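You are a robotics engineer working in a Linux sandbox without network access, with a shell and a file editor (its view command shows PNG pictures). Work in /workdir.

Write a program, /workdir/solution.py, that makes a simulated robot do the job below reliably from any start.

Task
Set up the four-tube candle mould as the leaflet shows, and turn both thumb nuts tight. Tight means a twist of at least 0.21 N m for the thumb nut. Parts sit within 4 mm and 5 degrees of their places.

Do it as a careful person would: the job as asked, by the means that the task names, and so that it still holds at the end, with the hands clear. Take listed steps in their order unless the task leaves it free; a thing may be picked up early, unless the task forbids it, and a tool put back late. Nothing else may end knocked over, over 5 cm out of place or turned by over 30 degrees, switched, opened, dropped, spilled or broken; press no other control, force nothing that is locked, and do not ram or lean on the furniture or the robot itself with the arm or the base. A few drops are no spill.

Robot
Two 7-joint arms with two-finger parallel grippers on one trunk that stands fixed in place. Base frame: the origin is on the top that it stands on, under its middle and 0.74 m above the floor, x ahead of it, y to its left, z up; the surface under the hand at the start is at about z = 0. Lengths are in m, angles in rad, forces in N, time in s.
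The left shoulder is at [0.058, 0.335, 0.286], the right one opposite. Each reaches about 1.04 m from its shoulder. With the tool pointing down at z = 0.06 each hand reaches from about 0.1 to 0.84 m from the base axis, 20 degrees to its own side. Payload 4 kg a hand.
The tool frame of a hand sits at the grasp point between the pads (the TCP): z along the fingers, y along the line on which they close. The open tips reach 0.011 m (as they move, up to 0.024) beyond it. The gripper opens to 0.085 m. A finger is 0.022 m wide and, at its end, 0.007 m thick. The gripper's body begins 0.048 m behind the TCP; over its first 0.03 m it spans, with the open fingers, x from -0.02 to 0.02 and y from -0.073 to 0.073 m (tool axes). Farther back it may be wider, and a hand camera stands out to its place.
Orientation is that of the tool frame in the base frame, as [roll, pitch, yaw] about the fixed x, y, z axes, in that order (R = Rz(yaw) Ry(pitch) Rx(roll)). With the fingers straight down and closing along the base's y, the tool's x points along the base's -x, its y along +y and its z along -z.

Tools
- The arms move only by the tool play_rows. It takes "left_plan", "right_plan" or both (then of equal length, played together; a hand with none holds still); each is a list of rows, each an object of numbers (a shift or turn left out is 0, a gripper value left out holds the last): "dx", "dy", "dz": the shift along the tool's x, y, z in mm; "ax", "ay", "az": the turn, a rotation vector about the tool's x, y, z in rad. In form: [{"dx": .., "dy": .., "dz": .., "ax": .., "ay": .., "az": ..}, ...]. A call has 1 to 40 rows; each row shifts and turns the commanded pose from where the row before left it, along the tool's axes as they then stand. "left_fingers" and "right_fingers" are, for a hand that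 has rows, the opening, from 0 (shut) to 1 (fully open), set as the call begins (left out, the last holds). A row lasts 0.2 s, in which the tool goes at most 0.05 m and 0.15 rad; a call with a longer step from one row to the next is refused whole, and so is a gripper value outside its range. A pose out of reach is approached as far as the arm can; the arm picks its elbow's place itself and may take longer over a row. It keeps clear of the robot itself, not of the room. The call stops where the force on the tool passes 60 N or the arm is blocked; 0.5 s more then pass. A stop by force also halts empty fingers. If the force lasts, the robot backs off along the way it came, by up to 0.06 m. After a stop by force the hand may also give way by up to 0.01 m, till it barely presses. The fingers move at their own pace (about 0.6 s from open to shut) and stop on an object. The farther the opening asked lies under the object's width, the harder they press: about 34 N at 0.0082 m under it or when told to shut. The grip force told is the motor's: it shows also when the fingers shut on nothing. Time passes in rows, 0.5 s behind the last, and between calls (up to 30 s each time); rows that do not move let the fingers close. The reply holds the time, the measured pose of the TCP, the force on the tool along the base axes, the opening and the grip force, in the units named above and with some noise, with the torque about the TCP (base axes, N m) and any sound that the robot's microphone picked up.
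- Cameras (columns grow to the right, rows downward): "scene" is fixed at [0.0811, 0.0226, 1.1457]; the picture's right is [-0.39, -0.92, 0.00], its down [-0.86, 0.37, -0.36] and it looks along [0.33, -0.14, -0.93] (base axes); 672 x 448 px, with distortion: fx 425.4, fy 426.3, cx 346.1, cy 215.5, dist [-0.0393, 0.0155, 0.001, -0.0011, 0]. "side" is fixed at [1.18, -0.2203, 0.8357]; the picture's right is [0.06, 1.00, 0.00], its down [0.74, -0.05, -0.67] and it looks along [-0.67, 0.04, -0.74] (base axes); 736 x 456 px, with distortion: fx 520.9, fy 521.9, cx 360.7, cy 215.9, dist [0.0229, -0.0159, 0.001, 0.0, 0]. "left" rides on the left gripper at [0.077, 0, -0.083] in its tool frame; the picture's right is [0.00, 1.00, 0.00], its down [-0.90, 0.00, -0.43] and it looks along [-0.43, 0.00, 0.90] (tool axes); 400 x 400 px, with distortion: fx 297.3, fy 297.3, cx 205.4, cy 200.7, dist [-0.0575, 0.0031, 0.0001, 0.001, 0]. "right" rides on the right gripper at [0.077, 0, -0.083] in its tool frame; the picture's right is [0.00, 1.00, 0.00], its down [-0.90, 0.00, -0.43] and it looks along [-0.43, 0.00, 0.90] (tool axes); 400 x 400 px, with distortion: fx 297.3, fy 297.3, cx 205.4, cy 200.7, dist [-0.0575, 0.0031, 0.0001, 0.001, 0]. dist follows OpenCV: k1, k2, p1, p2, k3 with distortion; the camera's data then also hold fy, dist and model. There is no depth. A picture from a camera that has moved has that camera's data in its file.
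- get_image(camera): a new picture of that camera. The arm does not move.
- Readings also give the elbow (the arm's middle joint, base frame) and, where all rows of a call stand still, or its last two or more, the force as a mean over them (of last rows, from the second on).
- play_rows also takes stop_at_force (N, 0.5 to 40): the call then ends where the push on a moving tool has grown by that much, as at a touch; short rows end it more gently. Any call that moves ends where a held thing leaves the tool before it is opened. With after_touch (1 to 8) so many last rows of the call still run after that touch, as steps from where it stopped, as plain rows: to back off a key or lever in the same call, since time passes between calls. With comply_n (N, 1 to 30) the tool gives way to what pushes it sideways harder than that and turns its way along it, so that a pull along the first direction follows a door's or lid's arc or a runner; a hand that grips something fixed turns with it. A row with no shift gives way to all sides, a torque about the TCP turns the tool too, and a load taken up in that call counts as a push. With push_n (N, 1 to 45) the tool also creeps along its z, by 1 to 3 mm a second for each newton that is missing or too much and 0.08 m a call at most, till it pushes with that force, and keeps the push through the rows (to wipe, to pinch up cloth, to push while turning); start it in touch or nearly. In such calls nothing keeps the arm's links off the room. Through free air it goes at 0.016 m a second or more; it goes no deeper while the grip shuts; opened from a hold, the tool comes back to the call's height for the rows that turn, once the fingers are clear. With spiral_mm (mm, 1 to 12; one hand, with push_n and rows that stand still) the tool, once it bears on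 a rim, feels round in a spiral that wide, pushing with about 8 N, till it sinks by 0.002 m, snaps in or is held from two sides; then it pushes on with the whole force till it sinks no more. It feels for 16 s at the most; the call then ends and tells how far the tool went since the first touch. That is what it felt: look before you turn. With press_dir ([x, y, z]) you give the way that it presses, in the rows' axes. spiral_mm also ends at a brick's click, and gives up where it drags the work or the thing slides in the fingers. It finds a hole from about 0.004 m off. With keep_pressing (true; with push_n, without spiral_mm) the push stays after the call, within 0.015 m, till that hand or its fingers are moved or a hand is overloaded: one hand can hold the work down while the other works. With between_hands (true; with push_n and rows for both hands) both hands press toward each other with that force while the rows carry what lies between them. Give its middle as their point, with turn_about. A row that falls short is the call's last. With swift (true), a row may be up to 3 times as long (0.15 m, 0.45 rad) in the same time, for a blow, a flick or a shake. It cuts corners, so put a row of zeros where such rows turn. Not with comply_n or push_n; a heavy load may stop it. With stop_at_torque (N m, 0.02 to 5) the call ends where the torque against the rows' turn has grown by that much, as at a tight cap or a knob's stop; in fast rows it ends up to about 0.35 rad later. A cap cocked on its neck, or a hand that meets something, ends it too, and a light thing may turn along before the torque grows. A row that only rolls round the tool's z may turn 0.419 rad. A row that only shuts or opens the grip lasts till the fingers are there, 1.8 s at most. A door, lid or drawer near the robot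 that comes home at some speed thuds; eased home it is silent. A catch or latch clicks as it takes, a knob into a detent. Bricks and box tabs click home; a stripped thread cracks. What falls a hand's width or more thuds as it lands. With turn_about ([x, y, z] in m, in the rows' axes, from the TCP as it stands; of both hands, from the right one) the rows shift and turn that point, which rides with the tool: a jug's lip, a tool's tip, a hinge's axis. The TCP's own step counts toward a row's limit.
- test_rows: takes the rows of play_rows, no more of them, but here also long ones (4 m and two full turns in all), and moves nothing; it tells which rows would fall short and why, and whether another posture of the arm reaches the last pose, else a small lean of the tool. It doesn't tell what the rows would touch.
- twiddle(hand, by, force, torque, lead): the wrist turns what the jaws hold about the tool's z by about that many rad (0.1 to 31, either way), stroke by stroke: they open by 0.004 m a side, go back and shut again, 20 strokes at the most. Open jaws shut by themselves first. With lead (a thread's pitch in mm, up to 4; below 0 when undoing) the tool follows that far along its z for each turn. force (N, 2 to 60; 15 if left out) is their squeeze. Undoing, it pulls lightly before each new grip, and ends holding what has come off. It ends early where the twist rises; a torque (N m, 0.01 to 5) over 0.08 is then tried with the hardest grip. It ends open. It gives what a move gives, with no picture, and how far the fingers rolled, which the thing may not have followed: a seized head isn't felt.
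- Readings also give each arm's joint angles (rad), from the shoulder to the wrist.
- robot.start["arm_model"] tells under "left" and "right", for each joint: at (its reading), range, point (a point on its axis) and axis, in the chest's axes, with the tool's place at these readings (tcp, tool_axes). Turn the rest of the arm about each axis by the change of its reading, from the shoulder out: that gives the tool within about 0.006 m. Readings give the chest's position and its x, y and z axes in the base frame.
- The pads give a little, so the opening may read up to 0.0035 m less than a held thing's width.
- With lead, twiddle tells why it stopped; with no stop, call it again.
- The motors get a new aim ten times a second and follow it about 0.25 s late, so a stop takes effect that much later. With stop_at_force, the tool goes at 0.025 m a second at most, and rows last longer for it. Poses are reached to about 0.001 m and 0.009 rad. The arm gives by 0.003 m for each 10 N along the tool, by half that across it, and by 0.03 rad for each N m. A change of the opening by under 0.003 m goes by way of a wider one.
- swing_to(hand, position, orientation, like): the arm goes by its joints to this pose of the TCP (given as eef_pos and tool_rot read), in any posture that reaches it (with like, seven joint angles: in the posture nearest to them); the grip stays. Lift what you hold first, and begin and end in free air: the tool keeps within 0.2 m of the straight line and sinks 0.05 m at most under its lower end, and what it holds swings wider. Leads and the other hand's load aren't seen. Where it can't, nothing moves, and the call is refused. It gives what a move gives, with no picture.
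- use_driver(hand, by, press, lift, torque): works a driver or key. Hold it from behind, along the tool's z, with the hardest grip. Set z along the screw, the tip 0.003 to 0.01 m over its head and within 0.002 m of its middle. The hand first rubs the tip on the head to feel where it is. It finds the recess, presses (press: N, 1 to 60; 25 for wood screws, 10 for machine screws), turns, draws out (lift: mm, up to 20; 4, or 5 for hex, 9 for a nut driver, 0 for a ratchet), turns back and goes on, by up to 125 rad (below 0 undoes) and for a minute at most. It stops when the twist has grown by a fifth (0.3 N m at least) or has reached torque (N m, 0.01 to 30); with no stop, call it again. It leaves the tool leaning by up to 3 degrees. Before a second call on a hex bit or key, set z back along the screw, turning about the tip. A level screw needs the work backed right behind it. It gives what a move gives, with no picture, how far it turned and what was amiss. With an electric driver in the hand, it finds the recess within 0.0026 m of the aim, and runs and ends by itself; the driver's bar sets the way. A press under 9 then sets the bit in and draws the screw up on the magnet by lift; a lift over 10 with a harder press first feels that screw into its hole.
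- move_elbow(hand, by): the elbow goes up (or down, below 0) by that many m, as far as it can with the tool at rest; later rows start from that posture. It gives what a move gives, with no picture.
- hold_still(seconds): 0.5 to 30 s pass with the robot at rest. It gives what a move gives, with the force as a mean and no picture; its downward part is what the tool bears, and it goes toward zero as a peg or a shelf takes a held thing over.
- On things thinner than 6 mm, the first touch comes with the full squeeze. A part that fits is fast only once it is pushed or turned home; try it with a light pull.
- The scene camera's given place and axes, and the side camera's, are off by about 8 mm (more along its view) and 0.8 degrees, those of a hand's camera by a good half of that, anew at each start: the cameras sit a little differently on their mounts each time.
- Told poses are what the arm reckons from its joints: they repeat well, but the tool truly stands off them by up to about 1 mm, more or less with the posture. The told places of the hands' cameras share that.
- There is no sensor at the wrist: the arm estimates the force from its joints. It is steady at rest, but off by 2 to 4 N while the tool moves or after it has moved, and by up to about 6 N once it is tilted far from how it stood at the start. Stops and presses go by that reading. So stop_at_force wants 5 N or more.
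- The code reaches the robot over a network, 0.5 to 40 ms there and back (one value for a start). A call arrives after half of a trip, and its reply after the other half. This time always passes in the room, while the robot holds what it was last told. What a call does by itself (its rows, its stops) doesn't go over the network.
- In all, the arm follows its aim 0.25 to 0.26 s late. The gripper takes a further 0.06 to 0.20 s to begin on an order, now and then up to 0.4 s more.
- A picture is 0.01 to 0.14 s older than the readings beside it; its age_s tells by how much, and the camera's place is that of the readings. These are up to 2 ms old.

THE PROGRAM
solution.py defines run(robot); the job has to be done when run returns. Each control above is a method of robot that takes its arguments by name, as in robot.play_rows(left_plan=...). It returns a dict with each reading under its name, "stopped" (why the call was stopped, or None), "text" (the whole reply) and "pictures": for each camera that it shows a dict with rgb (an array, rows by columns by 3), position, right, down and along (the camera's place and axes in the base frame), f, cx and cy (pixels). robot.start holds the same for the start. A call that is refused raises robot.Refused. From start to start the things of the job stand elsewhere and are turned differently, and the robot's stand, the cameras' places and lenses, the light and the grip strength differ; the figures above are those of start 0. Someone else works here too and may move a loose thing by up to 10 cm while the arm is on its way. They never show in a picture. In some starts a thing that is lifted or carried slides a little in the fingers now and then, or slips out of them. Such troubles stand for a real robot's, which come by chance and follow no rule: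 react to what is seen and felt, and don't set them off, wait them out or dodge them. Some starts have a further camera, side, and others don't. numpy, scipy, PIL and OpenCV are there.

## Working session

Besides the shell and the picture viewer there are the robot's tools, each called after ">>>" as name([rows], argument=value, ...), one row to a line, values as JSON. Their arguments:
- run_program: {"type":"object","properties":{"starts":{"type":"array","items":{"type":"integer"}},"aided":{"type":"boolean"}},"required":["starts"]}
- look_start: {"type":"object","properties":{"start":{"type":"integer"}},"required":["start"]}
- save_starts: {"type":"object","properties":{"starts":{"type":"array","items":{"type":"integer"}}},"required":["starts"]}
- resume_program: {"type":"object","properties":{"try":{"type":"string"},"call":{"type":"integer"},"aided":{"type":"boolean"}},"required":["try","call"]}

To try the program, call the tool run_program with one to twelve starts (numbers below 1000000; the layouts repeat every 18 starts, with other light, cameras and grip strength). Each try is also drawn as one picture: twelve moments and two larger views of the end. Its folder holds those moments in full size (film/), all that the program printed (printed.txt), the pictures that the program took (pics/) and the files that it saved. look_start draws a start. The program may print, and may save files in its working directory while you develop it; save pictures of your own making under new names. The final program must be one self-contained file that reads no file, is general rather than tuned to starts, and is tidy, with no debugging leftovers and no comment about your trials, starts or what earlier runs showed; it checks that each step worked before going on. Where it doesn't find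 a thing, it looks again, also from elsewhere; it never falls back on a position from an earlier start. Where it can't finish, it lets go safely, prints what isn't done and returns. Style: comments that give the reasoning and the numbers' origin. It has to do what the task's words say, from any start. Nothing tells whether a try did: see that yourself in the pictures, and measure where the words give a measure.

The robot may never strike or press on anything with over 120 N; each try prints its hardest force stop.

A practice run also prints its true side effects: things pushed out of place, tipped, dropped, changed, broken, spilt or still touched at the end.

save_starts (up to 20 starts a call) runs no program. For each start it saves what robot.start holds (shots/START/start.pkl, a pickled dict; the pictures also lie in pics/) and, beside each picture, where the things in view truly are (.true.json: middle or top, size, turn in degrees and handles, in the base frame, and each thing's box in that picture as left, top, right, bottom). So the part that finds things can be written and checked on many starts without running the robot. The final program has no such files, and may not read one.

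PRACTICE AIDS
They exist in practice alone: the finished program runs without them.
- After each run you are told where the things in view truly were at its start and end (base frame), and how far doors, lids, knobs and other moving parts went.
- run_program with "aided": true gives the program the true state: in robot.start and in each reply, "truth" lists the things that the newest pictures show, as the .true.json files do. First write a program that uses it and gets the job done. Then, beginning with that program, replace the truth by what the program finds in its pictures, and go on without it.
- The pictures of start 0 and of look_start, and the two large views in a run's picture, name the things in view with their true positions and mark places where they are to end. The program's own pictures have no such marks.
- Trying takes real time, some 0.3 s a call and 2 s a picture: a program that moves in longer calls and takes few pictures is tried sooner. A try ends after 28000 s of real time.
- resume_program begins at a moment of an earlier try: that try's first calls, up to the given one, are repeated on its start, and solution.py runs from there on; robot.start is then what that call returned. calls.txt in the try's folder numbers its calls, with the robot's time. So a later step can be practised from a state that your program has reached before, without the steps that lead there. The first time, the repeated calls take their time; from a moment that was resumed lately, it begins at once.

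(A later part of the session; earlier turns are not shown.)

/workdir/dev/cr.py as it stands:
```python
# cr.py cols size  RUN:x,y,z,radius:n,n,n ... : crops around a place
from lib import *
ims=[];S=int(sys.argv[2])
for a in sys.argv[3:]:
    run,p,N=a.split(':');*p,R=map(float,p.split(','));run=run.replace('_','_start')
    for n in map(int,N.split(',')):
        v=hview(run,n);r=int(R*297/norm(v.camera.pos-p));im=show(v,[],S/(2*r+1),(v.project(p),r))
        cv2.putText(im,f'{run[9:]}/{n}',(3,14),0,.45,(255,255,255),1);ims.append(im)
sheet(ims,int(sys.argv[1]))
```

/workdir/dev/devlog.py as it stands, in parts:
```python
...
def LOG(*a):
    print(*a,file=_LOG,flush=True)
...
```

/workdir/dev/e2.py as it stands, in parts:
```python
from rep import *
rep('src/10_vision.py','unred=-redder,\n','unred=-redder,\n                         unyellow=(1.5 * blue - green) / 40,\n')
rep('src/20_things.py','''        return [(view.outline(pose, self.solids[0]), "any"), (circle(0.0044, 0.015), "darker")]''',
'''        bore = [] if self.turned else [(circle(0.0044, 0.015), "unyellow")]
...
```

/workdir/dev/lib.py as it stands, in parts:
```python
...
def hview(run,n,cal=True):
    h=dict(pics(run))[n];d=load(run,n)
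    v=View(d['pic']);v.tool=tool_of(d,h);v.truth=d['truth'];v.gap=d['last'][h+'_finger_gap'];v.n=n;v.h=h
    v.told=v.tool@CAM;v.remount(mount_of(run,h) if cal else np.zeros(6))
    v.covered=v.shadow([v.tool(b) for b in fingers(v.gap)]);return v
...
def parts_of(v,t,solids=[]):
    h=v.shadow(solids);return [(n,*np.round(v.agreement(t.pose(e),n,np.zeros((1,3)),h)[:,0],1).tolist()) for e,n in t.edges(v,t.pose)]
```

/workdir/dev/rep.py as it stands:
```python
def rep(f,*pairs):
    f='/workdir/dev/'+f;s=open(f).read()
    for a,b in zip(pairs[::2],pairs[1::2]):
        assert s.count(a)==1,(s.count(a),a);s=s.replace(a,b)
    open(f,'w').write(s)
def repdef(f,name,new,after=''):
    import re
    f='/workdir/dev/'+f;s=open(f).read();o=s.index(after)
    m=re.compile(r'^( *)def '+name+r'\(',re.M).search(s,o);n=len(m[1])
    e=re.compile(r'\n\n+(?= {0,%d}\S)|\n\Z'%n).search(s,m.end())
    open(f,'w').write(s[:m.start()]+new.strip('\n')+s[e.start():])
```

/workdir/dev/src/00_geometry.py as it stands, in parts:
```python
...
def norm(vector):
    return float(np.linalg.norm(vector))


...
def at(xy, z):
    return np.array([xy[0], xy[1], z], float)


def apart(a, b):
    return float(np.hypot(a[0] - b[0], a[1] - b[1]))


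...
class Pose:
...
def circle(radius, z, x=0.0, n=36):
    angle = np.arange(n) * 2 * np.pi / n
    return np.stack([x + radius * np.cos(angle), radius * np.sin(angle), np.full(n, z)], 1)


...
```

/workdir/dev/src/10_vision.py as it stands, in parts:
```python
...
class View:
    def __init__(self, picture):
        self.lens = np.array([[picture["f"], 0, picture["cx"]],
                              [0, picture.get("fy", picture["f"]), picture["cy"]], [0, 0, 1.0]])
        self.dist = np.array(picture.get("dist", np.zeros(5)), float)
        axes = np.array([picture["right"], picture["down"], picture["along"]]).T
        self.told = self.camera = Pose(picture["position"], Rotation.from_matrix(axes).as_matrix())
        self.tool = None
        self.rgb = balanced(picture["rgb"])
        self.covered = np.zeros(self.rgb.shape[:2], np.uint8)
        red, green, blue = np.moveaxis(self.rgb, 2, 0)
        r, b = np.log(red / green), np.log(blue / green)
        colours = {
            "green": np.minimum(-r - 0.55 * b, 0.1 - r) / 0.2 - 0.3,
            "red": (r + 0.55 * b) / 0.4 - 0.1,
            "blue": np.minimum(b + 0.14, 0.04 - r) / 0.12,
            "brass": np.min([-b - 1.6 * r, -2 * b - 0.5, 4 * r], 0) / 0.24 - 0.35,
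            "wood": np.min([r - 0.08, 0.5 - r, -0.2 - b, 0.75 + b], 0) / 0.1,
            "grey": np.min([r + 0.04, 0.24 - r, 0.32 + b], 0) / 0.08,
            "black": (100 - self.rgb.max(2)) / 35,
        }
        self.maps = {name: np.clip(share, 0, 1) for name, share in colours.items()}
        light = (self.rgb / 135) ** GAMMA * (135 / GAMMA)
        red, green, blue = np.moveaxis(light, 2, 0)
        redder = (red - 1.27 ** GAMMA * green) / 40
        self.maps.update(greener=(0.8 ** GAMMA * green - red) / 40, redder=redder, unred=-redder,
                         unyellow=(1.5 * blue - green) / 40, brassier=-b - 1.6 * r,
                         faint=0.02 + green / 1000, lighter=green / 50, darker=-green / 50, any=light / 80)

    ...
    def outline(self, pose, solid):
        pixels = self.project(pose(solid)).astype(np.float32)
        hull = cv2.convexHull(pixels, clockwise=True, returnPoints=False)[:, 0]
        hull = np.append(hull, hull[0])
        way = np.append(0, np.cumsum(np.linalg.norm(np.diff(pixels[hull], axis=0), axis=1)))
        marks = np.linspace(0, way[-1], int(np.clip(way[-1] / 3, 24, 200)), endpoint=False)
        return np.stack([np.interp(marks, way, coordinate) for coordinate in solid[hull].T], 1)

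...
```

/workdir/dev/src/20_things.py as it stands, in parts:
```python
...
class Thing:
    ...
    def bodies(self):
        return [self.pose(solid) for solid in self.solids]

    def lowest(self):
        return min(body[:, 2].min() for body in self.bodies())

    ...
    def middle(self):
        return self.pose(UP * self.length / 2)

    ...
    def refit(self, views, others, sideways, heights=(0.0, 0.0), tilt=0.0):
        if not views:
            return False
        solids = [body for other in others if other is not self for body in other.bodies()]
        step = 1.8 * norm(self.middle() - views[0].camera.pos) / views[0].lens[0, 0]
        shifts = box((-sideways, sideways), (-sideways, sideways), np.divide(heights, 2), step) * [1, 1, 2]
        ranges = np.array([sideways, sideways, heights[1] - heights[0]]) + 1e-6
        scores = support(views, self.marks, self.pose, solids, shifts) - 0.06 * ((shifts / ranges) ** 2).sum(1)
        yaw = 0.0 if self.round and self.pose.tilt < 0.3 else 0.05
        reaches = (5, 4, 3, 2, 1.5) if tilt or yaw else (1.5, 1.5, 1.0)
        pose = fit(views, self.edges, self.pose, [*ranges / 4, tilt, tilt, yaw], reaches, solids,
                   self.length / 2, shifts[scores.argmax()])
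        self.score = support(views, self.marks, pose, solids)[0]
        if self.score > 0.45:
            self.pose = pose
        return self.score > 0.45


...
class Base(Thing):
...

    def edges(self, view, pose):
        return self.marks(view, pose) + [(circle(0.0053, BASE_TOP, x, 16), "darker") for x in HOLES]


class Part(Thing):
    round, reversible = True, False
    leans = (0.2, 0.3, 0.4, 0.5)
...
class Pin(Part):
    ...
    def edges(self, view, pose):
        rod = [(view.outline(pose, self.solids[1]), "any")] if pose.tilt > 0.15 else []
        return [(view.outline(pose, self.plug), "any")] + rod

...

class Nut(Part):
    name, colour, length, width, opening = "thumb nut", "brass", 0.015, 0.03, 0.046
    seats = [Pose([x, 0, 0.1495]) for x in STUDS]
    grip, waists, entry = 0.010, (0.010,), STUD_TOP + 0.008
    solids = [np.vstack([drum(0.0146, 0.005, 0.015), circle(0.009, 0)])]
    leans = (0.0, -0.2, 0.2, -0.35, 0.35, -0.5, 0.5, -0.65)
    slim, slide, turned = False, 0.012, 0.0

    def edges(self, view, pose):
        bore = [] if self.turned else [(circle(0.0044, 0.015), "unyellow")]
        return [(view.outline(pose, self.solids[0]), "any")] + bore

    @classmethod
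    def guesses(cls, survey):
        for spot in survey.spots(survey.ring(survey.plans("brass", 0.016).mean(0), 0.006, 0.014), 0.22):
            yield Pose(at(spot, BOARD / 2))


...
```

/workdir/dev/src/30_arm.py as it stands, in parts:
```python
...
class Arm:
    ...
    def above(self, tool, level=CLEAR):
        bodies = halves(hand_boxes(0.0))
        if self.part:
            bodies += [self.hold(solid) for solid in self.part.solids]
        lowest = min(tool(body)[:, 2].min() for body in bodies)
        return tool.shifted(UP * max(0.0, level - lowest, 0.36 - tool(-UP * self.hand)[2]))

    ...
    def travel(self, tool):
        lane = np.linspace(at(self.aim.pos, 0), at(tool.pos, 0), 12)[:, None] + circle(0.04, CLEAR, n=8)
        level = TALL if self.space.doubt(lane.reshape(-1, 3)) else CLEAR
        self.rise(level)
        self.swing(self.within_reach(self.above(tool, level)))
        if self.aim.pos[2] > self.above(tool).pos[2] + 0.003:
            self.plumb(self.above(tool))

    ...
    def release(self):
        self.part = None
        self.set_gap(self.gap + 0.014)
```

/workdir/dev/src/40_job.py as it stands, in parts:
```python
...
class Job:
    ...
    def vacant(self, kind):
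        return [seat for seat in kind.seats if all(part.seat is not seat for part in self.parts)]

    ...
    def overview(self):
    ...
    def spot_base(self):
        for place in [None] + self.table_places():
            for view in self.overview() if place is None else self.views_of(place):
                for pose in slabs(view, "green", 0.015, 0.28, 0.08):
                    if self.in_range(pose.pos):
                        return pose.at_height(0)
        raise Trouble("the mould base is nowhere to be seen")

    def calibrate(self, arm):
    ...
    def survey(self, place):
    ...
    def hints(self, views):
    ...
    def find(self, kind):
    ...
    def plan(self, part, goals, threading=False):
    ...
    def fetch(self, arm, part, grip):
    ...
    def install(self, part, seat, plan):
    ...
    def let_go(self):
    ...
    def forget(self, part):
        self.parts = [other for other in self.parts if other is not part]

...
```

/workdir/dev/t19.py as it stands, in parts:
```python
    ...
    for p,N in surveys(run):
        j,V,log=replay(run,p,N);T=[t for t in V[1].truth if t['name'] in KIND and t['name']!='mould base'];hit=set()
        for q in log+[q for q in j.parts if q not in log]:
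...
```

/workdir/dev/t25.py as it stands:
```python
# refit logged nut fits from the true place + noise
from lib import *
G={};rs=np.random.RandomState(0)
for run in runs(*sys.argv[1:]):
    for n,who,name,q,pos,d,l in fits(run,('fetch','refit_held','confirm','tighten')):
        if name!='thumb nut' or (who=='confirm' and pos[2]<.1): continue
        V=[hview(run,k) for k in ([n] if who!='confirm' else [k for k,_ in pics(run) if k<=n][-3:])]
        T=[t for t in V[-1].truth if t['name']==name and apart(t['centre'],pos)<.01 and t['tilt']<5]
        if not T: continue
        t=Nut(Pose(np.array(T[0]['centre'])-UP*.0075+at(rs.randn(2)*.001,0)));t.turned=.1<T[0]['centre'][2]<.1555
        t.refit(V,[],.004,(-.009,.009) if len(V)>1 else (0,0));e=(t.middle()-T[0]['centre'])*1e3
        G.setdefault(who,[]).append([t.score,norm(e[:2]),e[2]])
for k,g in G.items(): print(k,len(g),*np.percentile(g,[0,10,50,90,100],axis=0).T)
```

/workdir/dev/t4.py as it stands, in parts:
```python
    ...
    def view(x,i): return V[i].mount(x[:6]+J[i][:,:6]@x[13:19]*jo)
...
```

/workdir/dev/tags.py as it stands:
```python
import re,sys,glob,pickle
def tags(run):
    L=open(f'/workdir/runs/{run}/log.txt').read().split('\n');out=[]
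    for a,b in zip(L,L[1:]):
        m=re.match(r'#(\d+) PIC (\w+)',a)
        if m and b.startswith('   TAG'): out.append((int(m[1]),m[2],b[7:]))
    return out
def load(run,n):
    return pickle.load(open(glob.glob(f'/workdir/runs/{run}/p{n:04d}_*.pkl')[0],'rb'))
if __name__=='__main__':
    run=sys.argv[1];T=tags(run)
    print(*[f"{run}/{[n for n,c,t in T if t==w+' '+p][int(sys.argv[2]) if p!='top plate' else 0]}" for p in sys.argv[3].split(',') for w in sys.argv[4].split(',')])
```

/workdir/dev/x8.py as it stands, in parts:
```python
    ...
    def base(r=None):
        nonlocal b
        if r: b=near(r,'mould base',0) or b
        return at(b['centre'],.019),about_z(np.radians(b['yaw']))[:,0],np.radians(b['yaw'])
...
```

```bash
cd /workdir/dev; export OMP_NUM_THREADS=1; python3 - <<'E'
from rep import *
rep('src/20_things.py','''        return [(view.outline(pose, self.solids[0]), "any")] + bore''','''        between_pads = norm(view.camera.pos - pose.pos) < 0.14
        return [(view.outline(pose, self.solids[0]), "any" if between_pads else "brassier")] + bore''',
'[(view.outline(pose, self.plug), "any")]','[(view.outline(pose, self.plug), "brassier")]')
E
python3 t19.py 019_start20[15] 018_start20[58] > /tmp/b.txt & python3 t19.py 019_start199 019_start20[68] 017_start20[17] > /tmp/c.txt; wait; cut -c1-150 /tmp/b.txt /tmp/c.txt
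```

```text
018_start205 [39, 41, 43] MISSED wick pin [0.74, -0.136, 0.083] 0 [('wick ', 0.45, 0), ('thumb', 0.14, 0)]
018_start205 [39, 41, 43] MISSED wick pin [0.664, -0.244, 0.083] 0 [('wick ', 0.39, 0), ('thumb', 0.08, 0)]
018_start208 [171, 173, 175] MISSED mould tube [0.534, 0.027, 0.014] 90 []
018_start208 [240, 242, 244] MISSED mould tube [0.534, 0.027, 0.014] 90 []
018_start208 [253, 255, 257] MISSED mould tube [0.534, 0.027, 0.014] 90 []
018_start208 [266, 268, 270] MISSED mould tube [0.534, 0.027, 0.014] 90 []
018_start208 [279, 281, 283] MISSED mould tube [0.534, 0.027, 0.014] 90 []
018_start208 [292, 294, 296] MISSED mould tube [0.534, 0.027, 0.014] 90 []
018_start208 [305, 307, 309] MISSED mould tube [0.534, 0.027, 0.014] 90 []
018_start208 [318, 320, 322] MISSED mould tube [0.534, 0.027, 0.014] 90 []
019_start201 [34, 36, 38] MISSED thumb nut [0.41, 0.324, 0.008] 0 [('wick ', 0.64, 0), ('thumb', 0.36, 0)]
019_start201 [219, 221, 223] MISSED thumb nut [0.41, 0.324, 0.008] 0 [('wick ', 0.5, 0), ('thumb', 0.28, 0)]
019_start201 [228, 230, 232] FALSE wick pin [410.71 323.68  66.53] tint 0.97 low -0.005 tilt 0 q 0.67 d 326 doubt 0.38
019_start201 [228, 230, 232] MISSED thumb nut [0.41, 0.324, 0.008] 0 [('wick ', 0.67, 0), ('thumb', 0.33, 0)]
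019_start201 [367, 369, 371] MISSED mould tube [0.601, -0.107, 0.019] 95 []
019_start201 [376, 378, 380] MISSED thumb nut [0.41, 0.324, 0.008] 0 [('thumb', 0.4, 0)]
019_start201 [406, 408, 410] MISSED thumb nut [0.41, 0.324, 0.008] 0 [('thumb', 0.32, 0)]
019_start201 [412, 414, 416] MISSED mould tube [0.601, -0.107, 0.019] 95 [('tube', 0.65, 82), ('tube', 0.43, 90), ('tube', 0.44, 90)]
019_start201 [427, 429, 431] MISSED mould tube [0.601, -0.107, 0.019] 95 [('tube', 0.58, 83)]
019_start201 [451, 453, 455] FALSE tube [424.69  87.49  60.12] tint 0.26 low 0.000 tilt 0 q 0.92 d 1000 doubt 0.00
019_start201 [451, 453, 455] FALSE top plate [297.9  168.83  30.82] tint 0.77 low 0.022 tilt 0 q 0.96 d 1000 doubt 0.00
019_start201 [451, 453, 455] FALSE thumb nut [408.97 323.37   7.56] tint 1.00 low 0.000 tilt 0 q 0.89 d 1000 doubt 0.25
019_start201 [451, 453, 455] FALSE wick pin [442.93 -68.3   81.  ] tint 0.05 low 0.009 tilt 0 q -1.00 d 1000 doubt 0.00
019_start201 [451, 453, 455] FALSE wick pin [493.23 -11.34  81.  ] tint 0.97 low 0.009 tilt 0 q -1.00 d 1000 doubt 0.00
019_start201 [451, 453, 455] FALSE wick pin [518.39  17.15  81.  ] tint 0.57 low 0.009 tilt 0 q -1.00 d 1000 doubt 0.00
019_start201 [451, 453, 455] FALSE tube [468.08 -39.82  83.  ] tint 0.31 low 0.023 tilt 0 q -1.00 d 1000 doubt 0.00
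019_start201 [451, 453, 455] FALSE tube [518.39  17.15  83.  ] tint 0.27 low 0.023 tilt 0 q -1.00 d 1000 doubt 0.00
019_start201 [451, 453, 455] FALSE tube [442.93 -68.3   83.  ] tint 0.63 low 0.023 tilt 0 q -1.00 d 1000 doubt 0.00
019_start201 [451, 453, 455] FALSE wick pin [468.08 -39.82  81.  ] tint 0.06 low 0.009 tilt 0 q -1.00 d 1000 doubt 0.00
019_start201 [605, 607, 609] MISSED thumb nut [0.41, 0.324, 0.008] 0 [('thumb', 0.31, 0)]
019_start205 [39, 41, 43] MISSED wick pin [0.74, -0.136, 0.083] 0 [('wick ', 0.38, 0), ('thumb', 0.15, 0)]
019_start205 [39, 41, 43] MISSED wick pin [0.664, -0.244, 0.083] 0 [('wick ', 0.44, 0), ('thumb', 0.03, 0)]
019_start205 [223, 225, 227] FALSE tube [ 713.37 -303.87   25.39] tint 0.67 low 0.002 tilt 80 q 0.54 d 23 doubt 0.00
019_start205 [223, 225, 227] MISSED mould tube [0.721, -0.282, 0.023] 90 [('tube', 0.42, 90), ('tube', 0.54, 80)]
019_start205 [250, 252, 254] FALSE tube [ 711.13 -295.23   24.07] tint 0.70 low 0.010 tilt 89 q 0.71 d 17 doubt 0.00
019_start205 [489, 491, 493] FALSE spacer sleeve [500.86  62.32  58.32] tint 0.95 low -0.000 tilt 0 q 0.96 d 1000 doubt 0.00
019_start205 [489, 491, 493] FALSE top plate [311.26 212.85  31.57] tint 0.80 low 0.023 tilt 0 q 0.91 d 1000 doubt 0.00
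019_start205 [489, 491, 493] FALSE thumb nut [321.37  59.84   8.96] tint 1.00 low 0.001 tilt 0 q 0.92 d 1000 doubt 0.00
019_start205 [489, 491, 493] FALSE tube [392.74 -44.26  83.  ] tint 0.33 low 0.023 tilt 0 q -1.00 d 1000 doubt 0.00
019_start205 [489, 491, 493] FALSE wick pin [392.74 -44.26  81.  ] tint 0.20 low 0.009 tilt 0 q -1.00 d 1000 doubt 0.00
019_start205 [489, 491, 493] FALSE wick pin [415.01 -75.05  81.  ] tint 0.03 low 0.009 tilt 0 q -1.00 d 1000 doubt 0.00
019_start205 [489, 491, 493] FALSE wick pin [ 437.28 -105.84   81.  ] tint 0.06 low 0.009 tilt 0 q -1.00 d 1000 doubt 0.00
019_start205 [489, 491, 493] FALSE wick pin [ 459.55 -136.63   81.  ] tint 0.08 low 0.009 tilt 0 q -1.00 d 1000 doubt 0.00
019_start205 [489, 491, 493] FALSE tube [ 437.28 -105.84   83.  ] tint 0.34 low 0.023 tilt 0 q -1.00 d 1000 doubt 0.00
019_start205 [489, 491, 493] FALSE tube [415.01 -75.05  83.  ] tint 0.27 low 0.023 tilt 0 q -1.00 d 1000 doubt 0.00
019_start205 [489, 491, 493] FALSE tube [ 459.55 -136.63   83.  ] tint 0.38 low 0.023 tilt 0 q -1.00 d 1000 doubt 0.00
019_start205 [489, 491, 493] FALSE spacer sleeve [ 495.29 -186.06   77.5 ] tint 1.00 low 0.019 tilt 0 q -1.00 d 1000 doubt 0.00
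near miss spacer sleeve lying 25 q [0.38 0.39 0.51 0.68] [0.   0.   0.   0.   0.54] [0.   0.   0.   0.   0.13] tint [0.42 0.43 0.46 0.91]
near miss tube  3 q [0.63 0.64 0.67 0.68] [0.   0.   0.   0.   0.79] [0.   0.   0.   0.   0.07] tint [0.73 0.74 0.76 0.89]
near miss tube lying 62 q [0.39 0.4  0.5  0.57] [0.   0.   0.   0.   0.92] [0.   0.   0.   0.   0.06] tint [0.75 0.8  0.94 1.  ]
near miss wick pin  2 q [0.5  0.51 0.57 0.64] [0.   0.   0.   0.   0.99] [0. 0. 0. 0. 0.] tint [0.99 0.99 0.99 0.99]
spacer sleeve  15 q [0.92 0.95 0.96 0.97] [-0.19 -0.38 -0.65  0.    1.  ] [0.48 0.48 0.44 0.   0.01] tint [0.97 1.   1.   1.  ]
spacer sleeve lying 1 q [0.87 0.87 0.87 0.87] [-0.47  0.45 -0.05  0.57  0.98] [0. 0. 0. 0. 0.] tint [0.98 0.98 0.98 0.98]
thumb nut  25 q [0.51 0.79 0.84 0.92] [ 0.76 -0.44  0.28  0.    1.  ] [0.92 0.41 1.33 0.   0.  ] tint [1. 1. 1. 1.]
top plate  19 q [0.9  0.91 0.93 0.97] [-0.42  0.    1.07  0.    0.77] [0.3  0.53 0.37 0.   0.02] tint [0.73 0.73 0.78 0.8 ]
tube  47 q [0.77 0.81 0.88 0.97] [-0.33  0.18  0.42  0.    0.44] [0.35 0.38 0.4  0.   0.12] tint [0.24 0.3  0.43 0.8 ]
tube lying 4 q [0.46 0.47 0.53 0.67] [-0.05  0.81 -1.14  1.15  0.88] [1.54 0.69 2.54 0.92 0.02] tint [0.85 0.85 0.88 0.9 ]
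wick pin  17 q [0.45 0.48 0.62 0.79] [-0.25  0.14 -1.63  0.    1.  ] [0.68 1.19 2.82 0.   0.01] tint [0.98 0.99 1.   1.  ]
wick pin lying 1 q [0.57 0.57 0.57 0.57] [ 0.92 -1.09 -1.61  0.82  0.98] [0. 0. 0. 0. 0.] tint [0.98 0.98 0.98 0.98]
017_start201 [34, 36, 38] FALSE wick pin [410.39 323.92  67.23] tint 0.99 low -0.005 tilt 0 q 0.65 d 525 doubt 0.62
017_start201 [34, 36, 38] MISSED thumb nut [0.41, 0.324, 0.008] 0 [('wick ', 0.65, 0), ('thumb', 0.29, 0)]
017_start201 [40, 42, 44] MISSED wick pin [0.702, -0.112, 0.083] 0 [('wick ', 0.45, 0), ('thumb', 0.16, 0)]
017_start207 [337, 339, 341] MISSED thumb nut [0.595, 0.009, 0.008] 0 [('thumb', 0.4, 0)]
017_start207 [351, 353, 355] MISSED thumb nut [0.595, 0.009, 0.008] 0 [('thumb', 0.43, 0)]
017_start207 [379, 381, 383] MISSED thumb nut [0.595, 0.009, 0.008] 0 [('thumb', 0.42, 0)]
017_start207 [393, 395, 397] MISSED thumb nut [0.595, 0.009, 0.008] 0 [('thumb', 0.42, 0)]
017_start207 [407, 409, 411] MISSED thumb nut [0.595, 0.009, 0.008] 0 [('thumb', 0.44, 0)]
019_start199 [38, 40, 42] FALSE wick pin [ 692.71 -180.82   72.39] tint 0.99 low 0.000 tilt 0 q 0.50 d 11 doubt 0.00
019_start199 [38, 40, 42] MISSED wick pin [0.692, -0.182, 0.083] 0 [('wick ', 0.5, 0), ('thumb', 0.25, 0)]
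019_start199 [38, 40, 42] MISSED wick pin [0.652, -0.235, 0.083] 0 [('wick ', 0.43, 0), ('thumb', 0.03, 0)]
019_start208 [525, 527, 529] MISSED thumb nut [0.502, 0.1, 0.157] 0 [('thumb', 0.0, 0)]
near miss spacer sleeve lying 12 q [0.38 0.39 0.42 0.56] [0.   0.   0.   0.   0.53] [0.   0.   0.   0.   0.07] tint [0.43 0.46 0.53 0.66]
near miss tube  4 q [0.48 0.54 0.69 0.86] [0.   0.   0.   0.   0.82] [0.   0.   0.   0.   0.05] tint [0.75 0.77 0.84 0.87]
near miss tube lying 19 q [0.38 0.39 0.47 0.57] [0.   0.   0.   0.   0.97] [0.   0.   0.   0.   0.02] tint [0.92 0.95 0.97 1.  ]
near miss wick pin  1 q [0.45 0.45 0.45 0.45] [0.   0.   0.   0.   0.98] [0. 0. 0. 0. 0.] tint [0.98 0.98 0.98 0.98]
spacer sleeve  14 q [0.92 0.95 0.96 0.98] [-0.46  0.53 -0.93  0.    1.  ] [0.74 0.6  0.58 0.   0.  ] tint [0.99 0.99 1.   1.  ]
thumb nut  46 q [0.46 0.61 0.8  0.93] [-0.33  0.55 -0.42  0.    0.98] [0.66 0.74 1.08 0.   0.03] tint [0.85 0.93 1.   1.  ]
top plate  14 q [0.88 0.89 0.96 0.97] [-0.5   0.36  0.93  0.    0.75] [0.75 0.49 0.78 0.   0.03] tint [0.7  0.72 0.75 0.81]
tube  27 q [0.78 0.81 0.89 0.94] [0.31 0.48 0.04 0.   0.37] [0.71 0.59 0.49 0.   0.09] tint [0.24 0.26 0.37 0.62]
wick pin  21 q [0.45 0.47 0.56 0.78] [ 0.13  0.06 -2.25  0.    0.99] [1.22 1.26 2.27 0.   0.01] tint [0.97 0.98 0.99 1.  ]
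```

```bash
cd /workdir/dev; export OMP_NUM_THREADS=1; python3 - <<'E'
from rep import *
rep('src/20_things.py','''        between_pads = norm(view.camera.pos - pose.pos) < 0.14
        return [(view.outline(pose, self.solids[0]), "any" if between_pads else "brassier")] + bore''','''        on_stud = pose.pos[2] > 0.1 and norm(view.camera.pos - pose.pos) > 0.14
        return [(view.outline(pose, self.solids[0]), "brassier" if on_stud else "any")] + bore''',
'[(view.outline(pose, self.plug), "brassier")]','[(view.outline(pose, self.plug), "any")]')
rep('t19.py',"for t in V[1].truth if","for t in {(t['name'],*t['centre']):t for v in V for t in v.truth or []}.values() if")
from lib import *
for run,N,p in(('019_start208',[525,527,529],[.501,.1,.1495]),('019_start201',[34,36,38],[.41,.324,0])):
    t=Nut(Pose(p));V=[hview(run,n) for n in N];t.refit(V,[],.004,(-.004,.004));print(t.score,t.pose.pos*1e3,[parts_of(v,t) for v in V])
E
python3 cr.py 6 200 019_208:.502,.1,.157,.03:525,527,529 019_201:.41,.324,.008,.03:34,36,38
```

```text
0.9350821475783345 [501.24 100.51 149.15] [[('brassier', 26.9, 30.0), ('unyellow', 33.6, 36.0)], [('brassier', 29.4, 30.0), ('unyellow', 34.3, 36.0)], [('brassier', 28.7, 30.0), ('unyellow', 35.4, 36.0)]]
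0.28907767031343307 [410. 324.   0.] [[('any', 16.5, 24.0), ('unyellow', 34.5, 36.0)], [('any', 11.6, 24.0), ('unyellow', -5.8, 36.0)], [('any', 18.9, 25.0), ('unyellow', 35.1, 36.0)]]
```

View /workdir/dev/a.png

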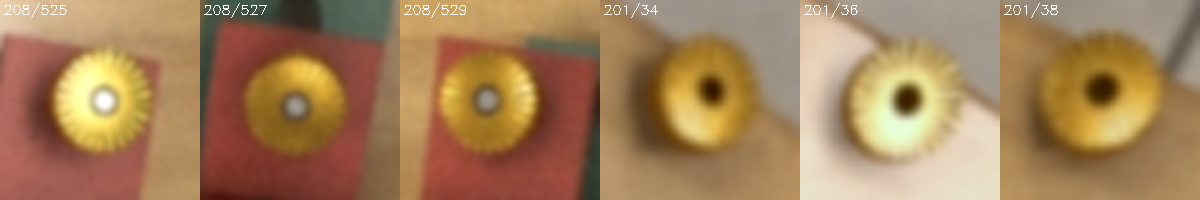

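```bash
cd /workdir/dev; export OMP_NUM_THREADS=1; python3 - <<'E'
from rep import *
repdef('src/20_things.py','edges','''
    def edges(self, view, pose):
        raised, between_pads = pose.pos[2] > 0.1, norm(view.camera.pos - pose.pos) < 0.14
        bore = [] if self.turned else [(circle(0.0044, 0.015), "unyellow" if raised else "darker")]
        return [(view.outline(pose, self.solids[0]), "brassier" if raised and not between_pads else "any")] + bore
''','class Nut')
rep('src/20_things.py','''for body in other.bodies()]
        step''','''for body in other.bodies()
                  if body[:, 2].max() > self.lowest() + 0.004]
        step''')
rep('src/10_vision.py','1.5 * blue - green','1.2 * blue - green')
E
cat > hook_gather.py <<'E'

_work=Job.work
def _gather(self):
    T=[t for t in self.robot.start['truth'] if t['name']=='mould base'][0]['centre']
    if any(apart(T,p)<.003 for p in [(.552,-.086),(.547,.044),(.406,.033),(.427,-.09)]): return _work(self)
    rs=np.random.RandomState(int(T[0]*1e3))
    self.base = Base(self.spot_base())
    views = self.overview()
    for arm in self.arms: self.calibrate(arm)
    self.leads = self.hints(views)
    for kind,mode in [(Pin,0),(Pin,1),(Pin,0),(Tube,1),(Pin,1),(Tube,0),(Nut,1),(Spacer,1),(Tube,1),(Nut,1),(Spacer,1),(Tube,1),(Plate,1)]:
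        try:
            part=self.find(kind)
            if part is None: continue
            part=max([p for p in self.parts if type(p) is kind and not p.seat],key=lambda p:(p.pose.tilt<.1,-apart(p.pose.pos,self.base.pose.pos)))
            seat=self.vacant(kind)[0];plan=self.plan(part,[self.base.pose@seat],threading=True)
            if not plan: continue
            if not mode: self.install(part,seat,plan);continue
            arm,part.pose,grip,goal=plan
            self.fetch(arm,part,grip)
            f=np.clip(rs.uniform(-.15,1.15),0,1)
            if f>0:
                to=arm.above(goal@grip);p=arm.aim.pos+f*(to.pos-arm.aim.pos)+at(rs.randn(2)*.008,0)
                arm.travel(Pose(p,to.rot if f>.5 else arm.aim.rot))
            arm.release();self.forget(part);LOG('DROP',part.name,f);self.robot.hold_still(seconds=2)
            self.survey(part.middle())
        except Trouble as e: LOG('GATHER',e);self.let_go();self.forget(part)
    self.survey(self.base.pose.pos)
Job.work=_gather
E
./build hook_gather.py; python3 t25.py 019
```

```text
fetch 24 [0.4  0.65 0.77 0.87 0.89] [0.2  0.45 0.94 1.67 2.64] [-0. -0. -0.  0.  0.]
refit_held 60 [0.13 0.6  0.74 0.89 0.91] [0.11 0.45 0.99 1.59 1.71] [-0. -0. -0.  0.  0.]
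confirm 26 [0.75 0.79 0.88 0.93 0.94] [0.25 0.58 1.02 1.52 1.79] [-1.11 -0.7  -0.16  0.38  1.07]
tighten 8 [0.8  0.85 0.91 0.94 0.96] [0.17 0.28 0.93 1.66 1.8 ] [-0. -0. -0.  0.  0.]
```

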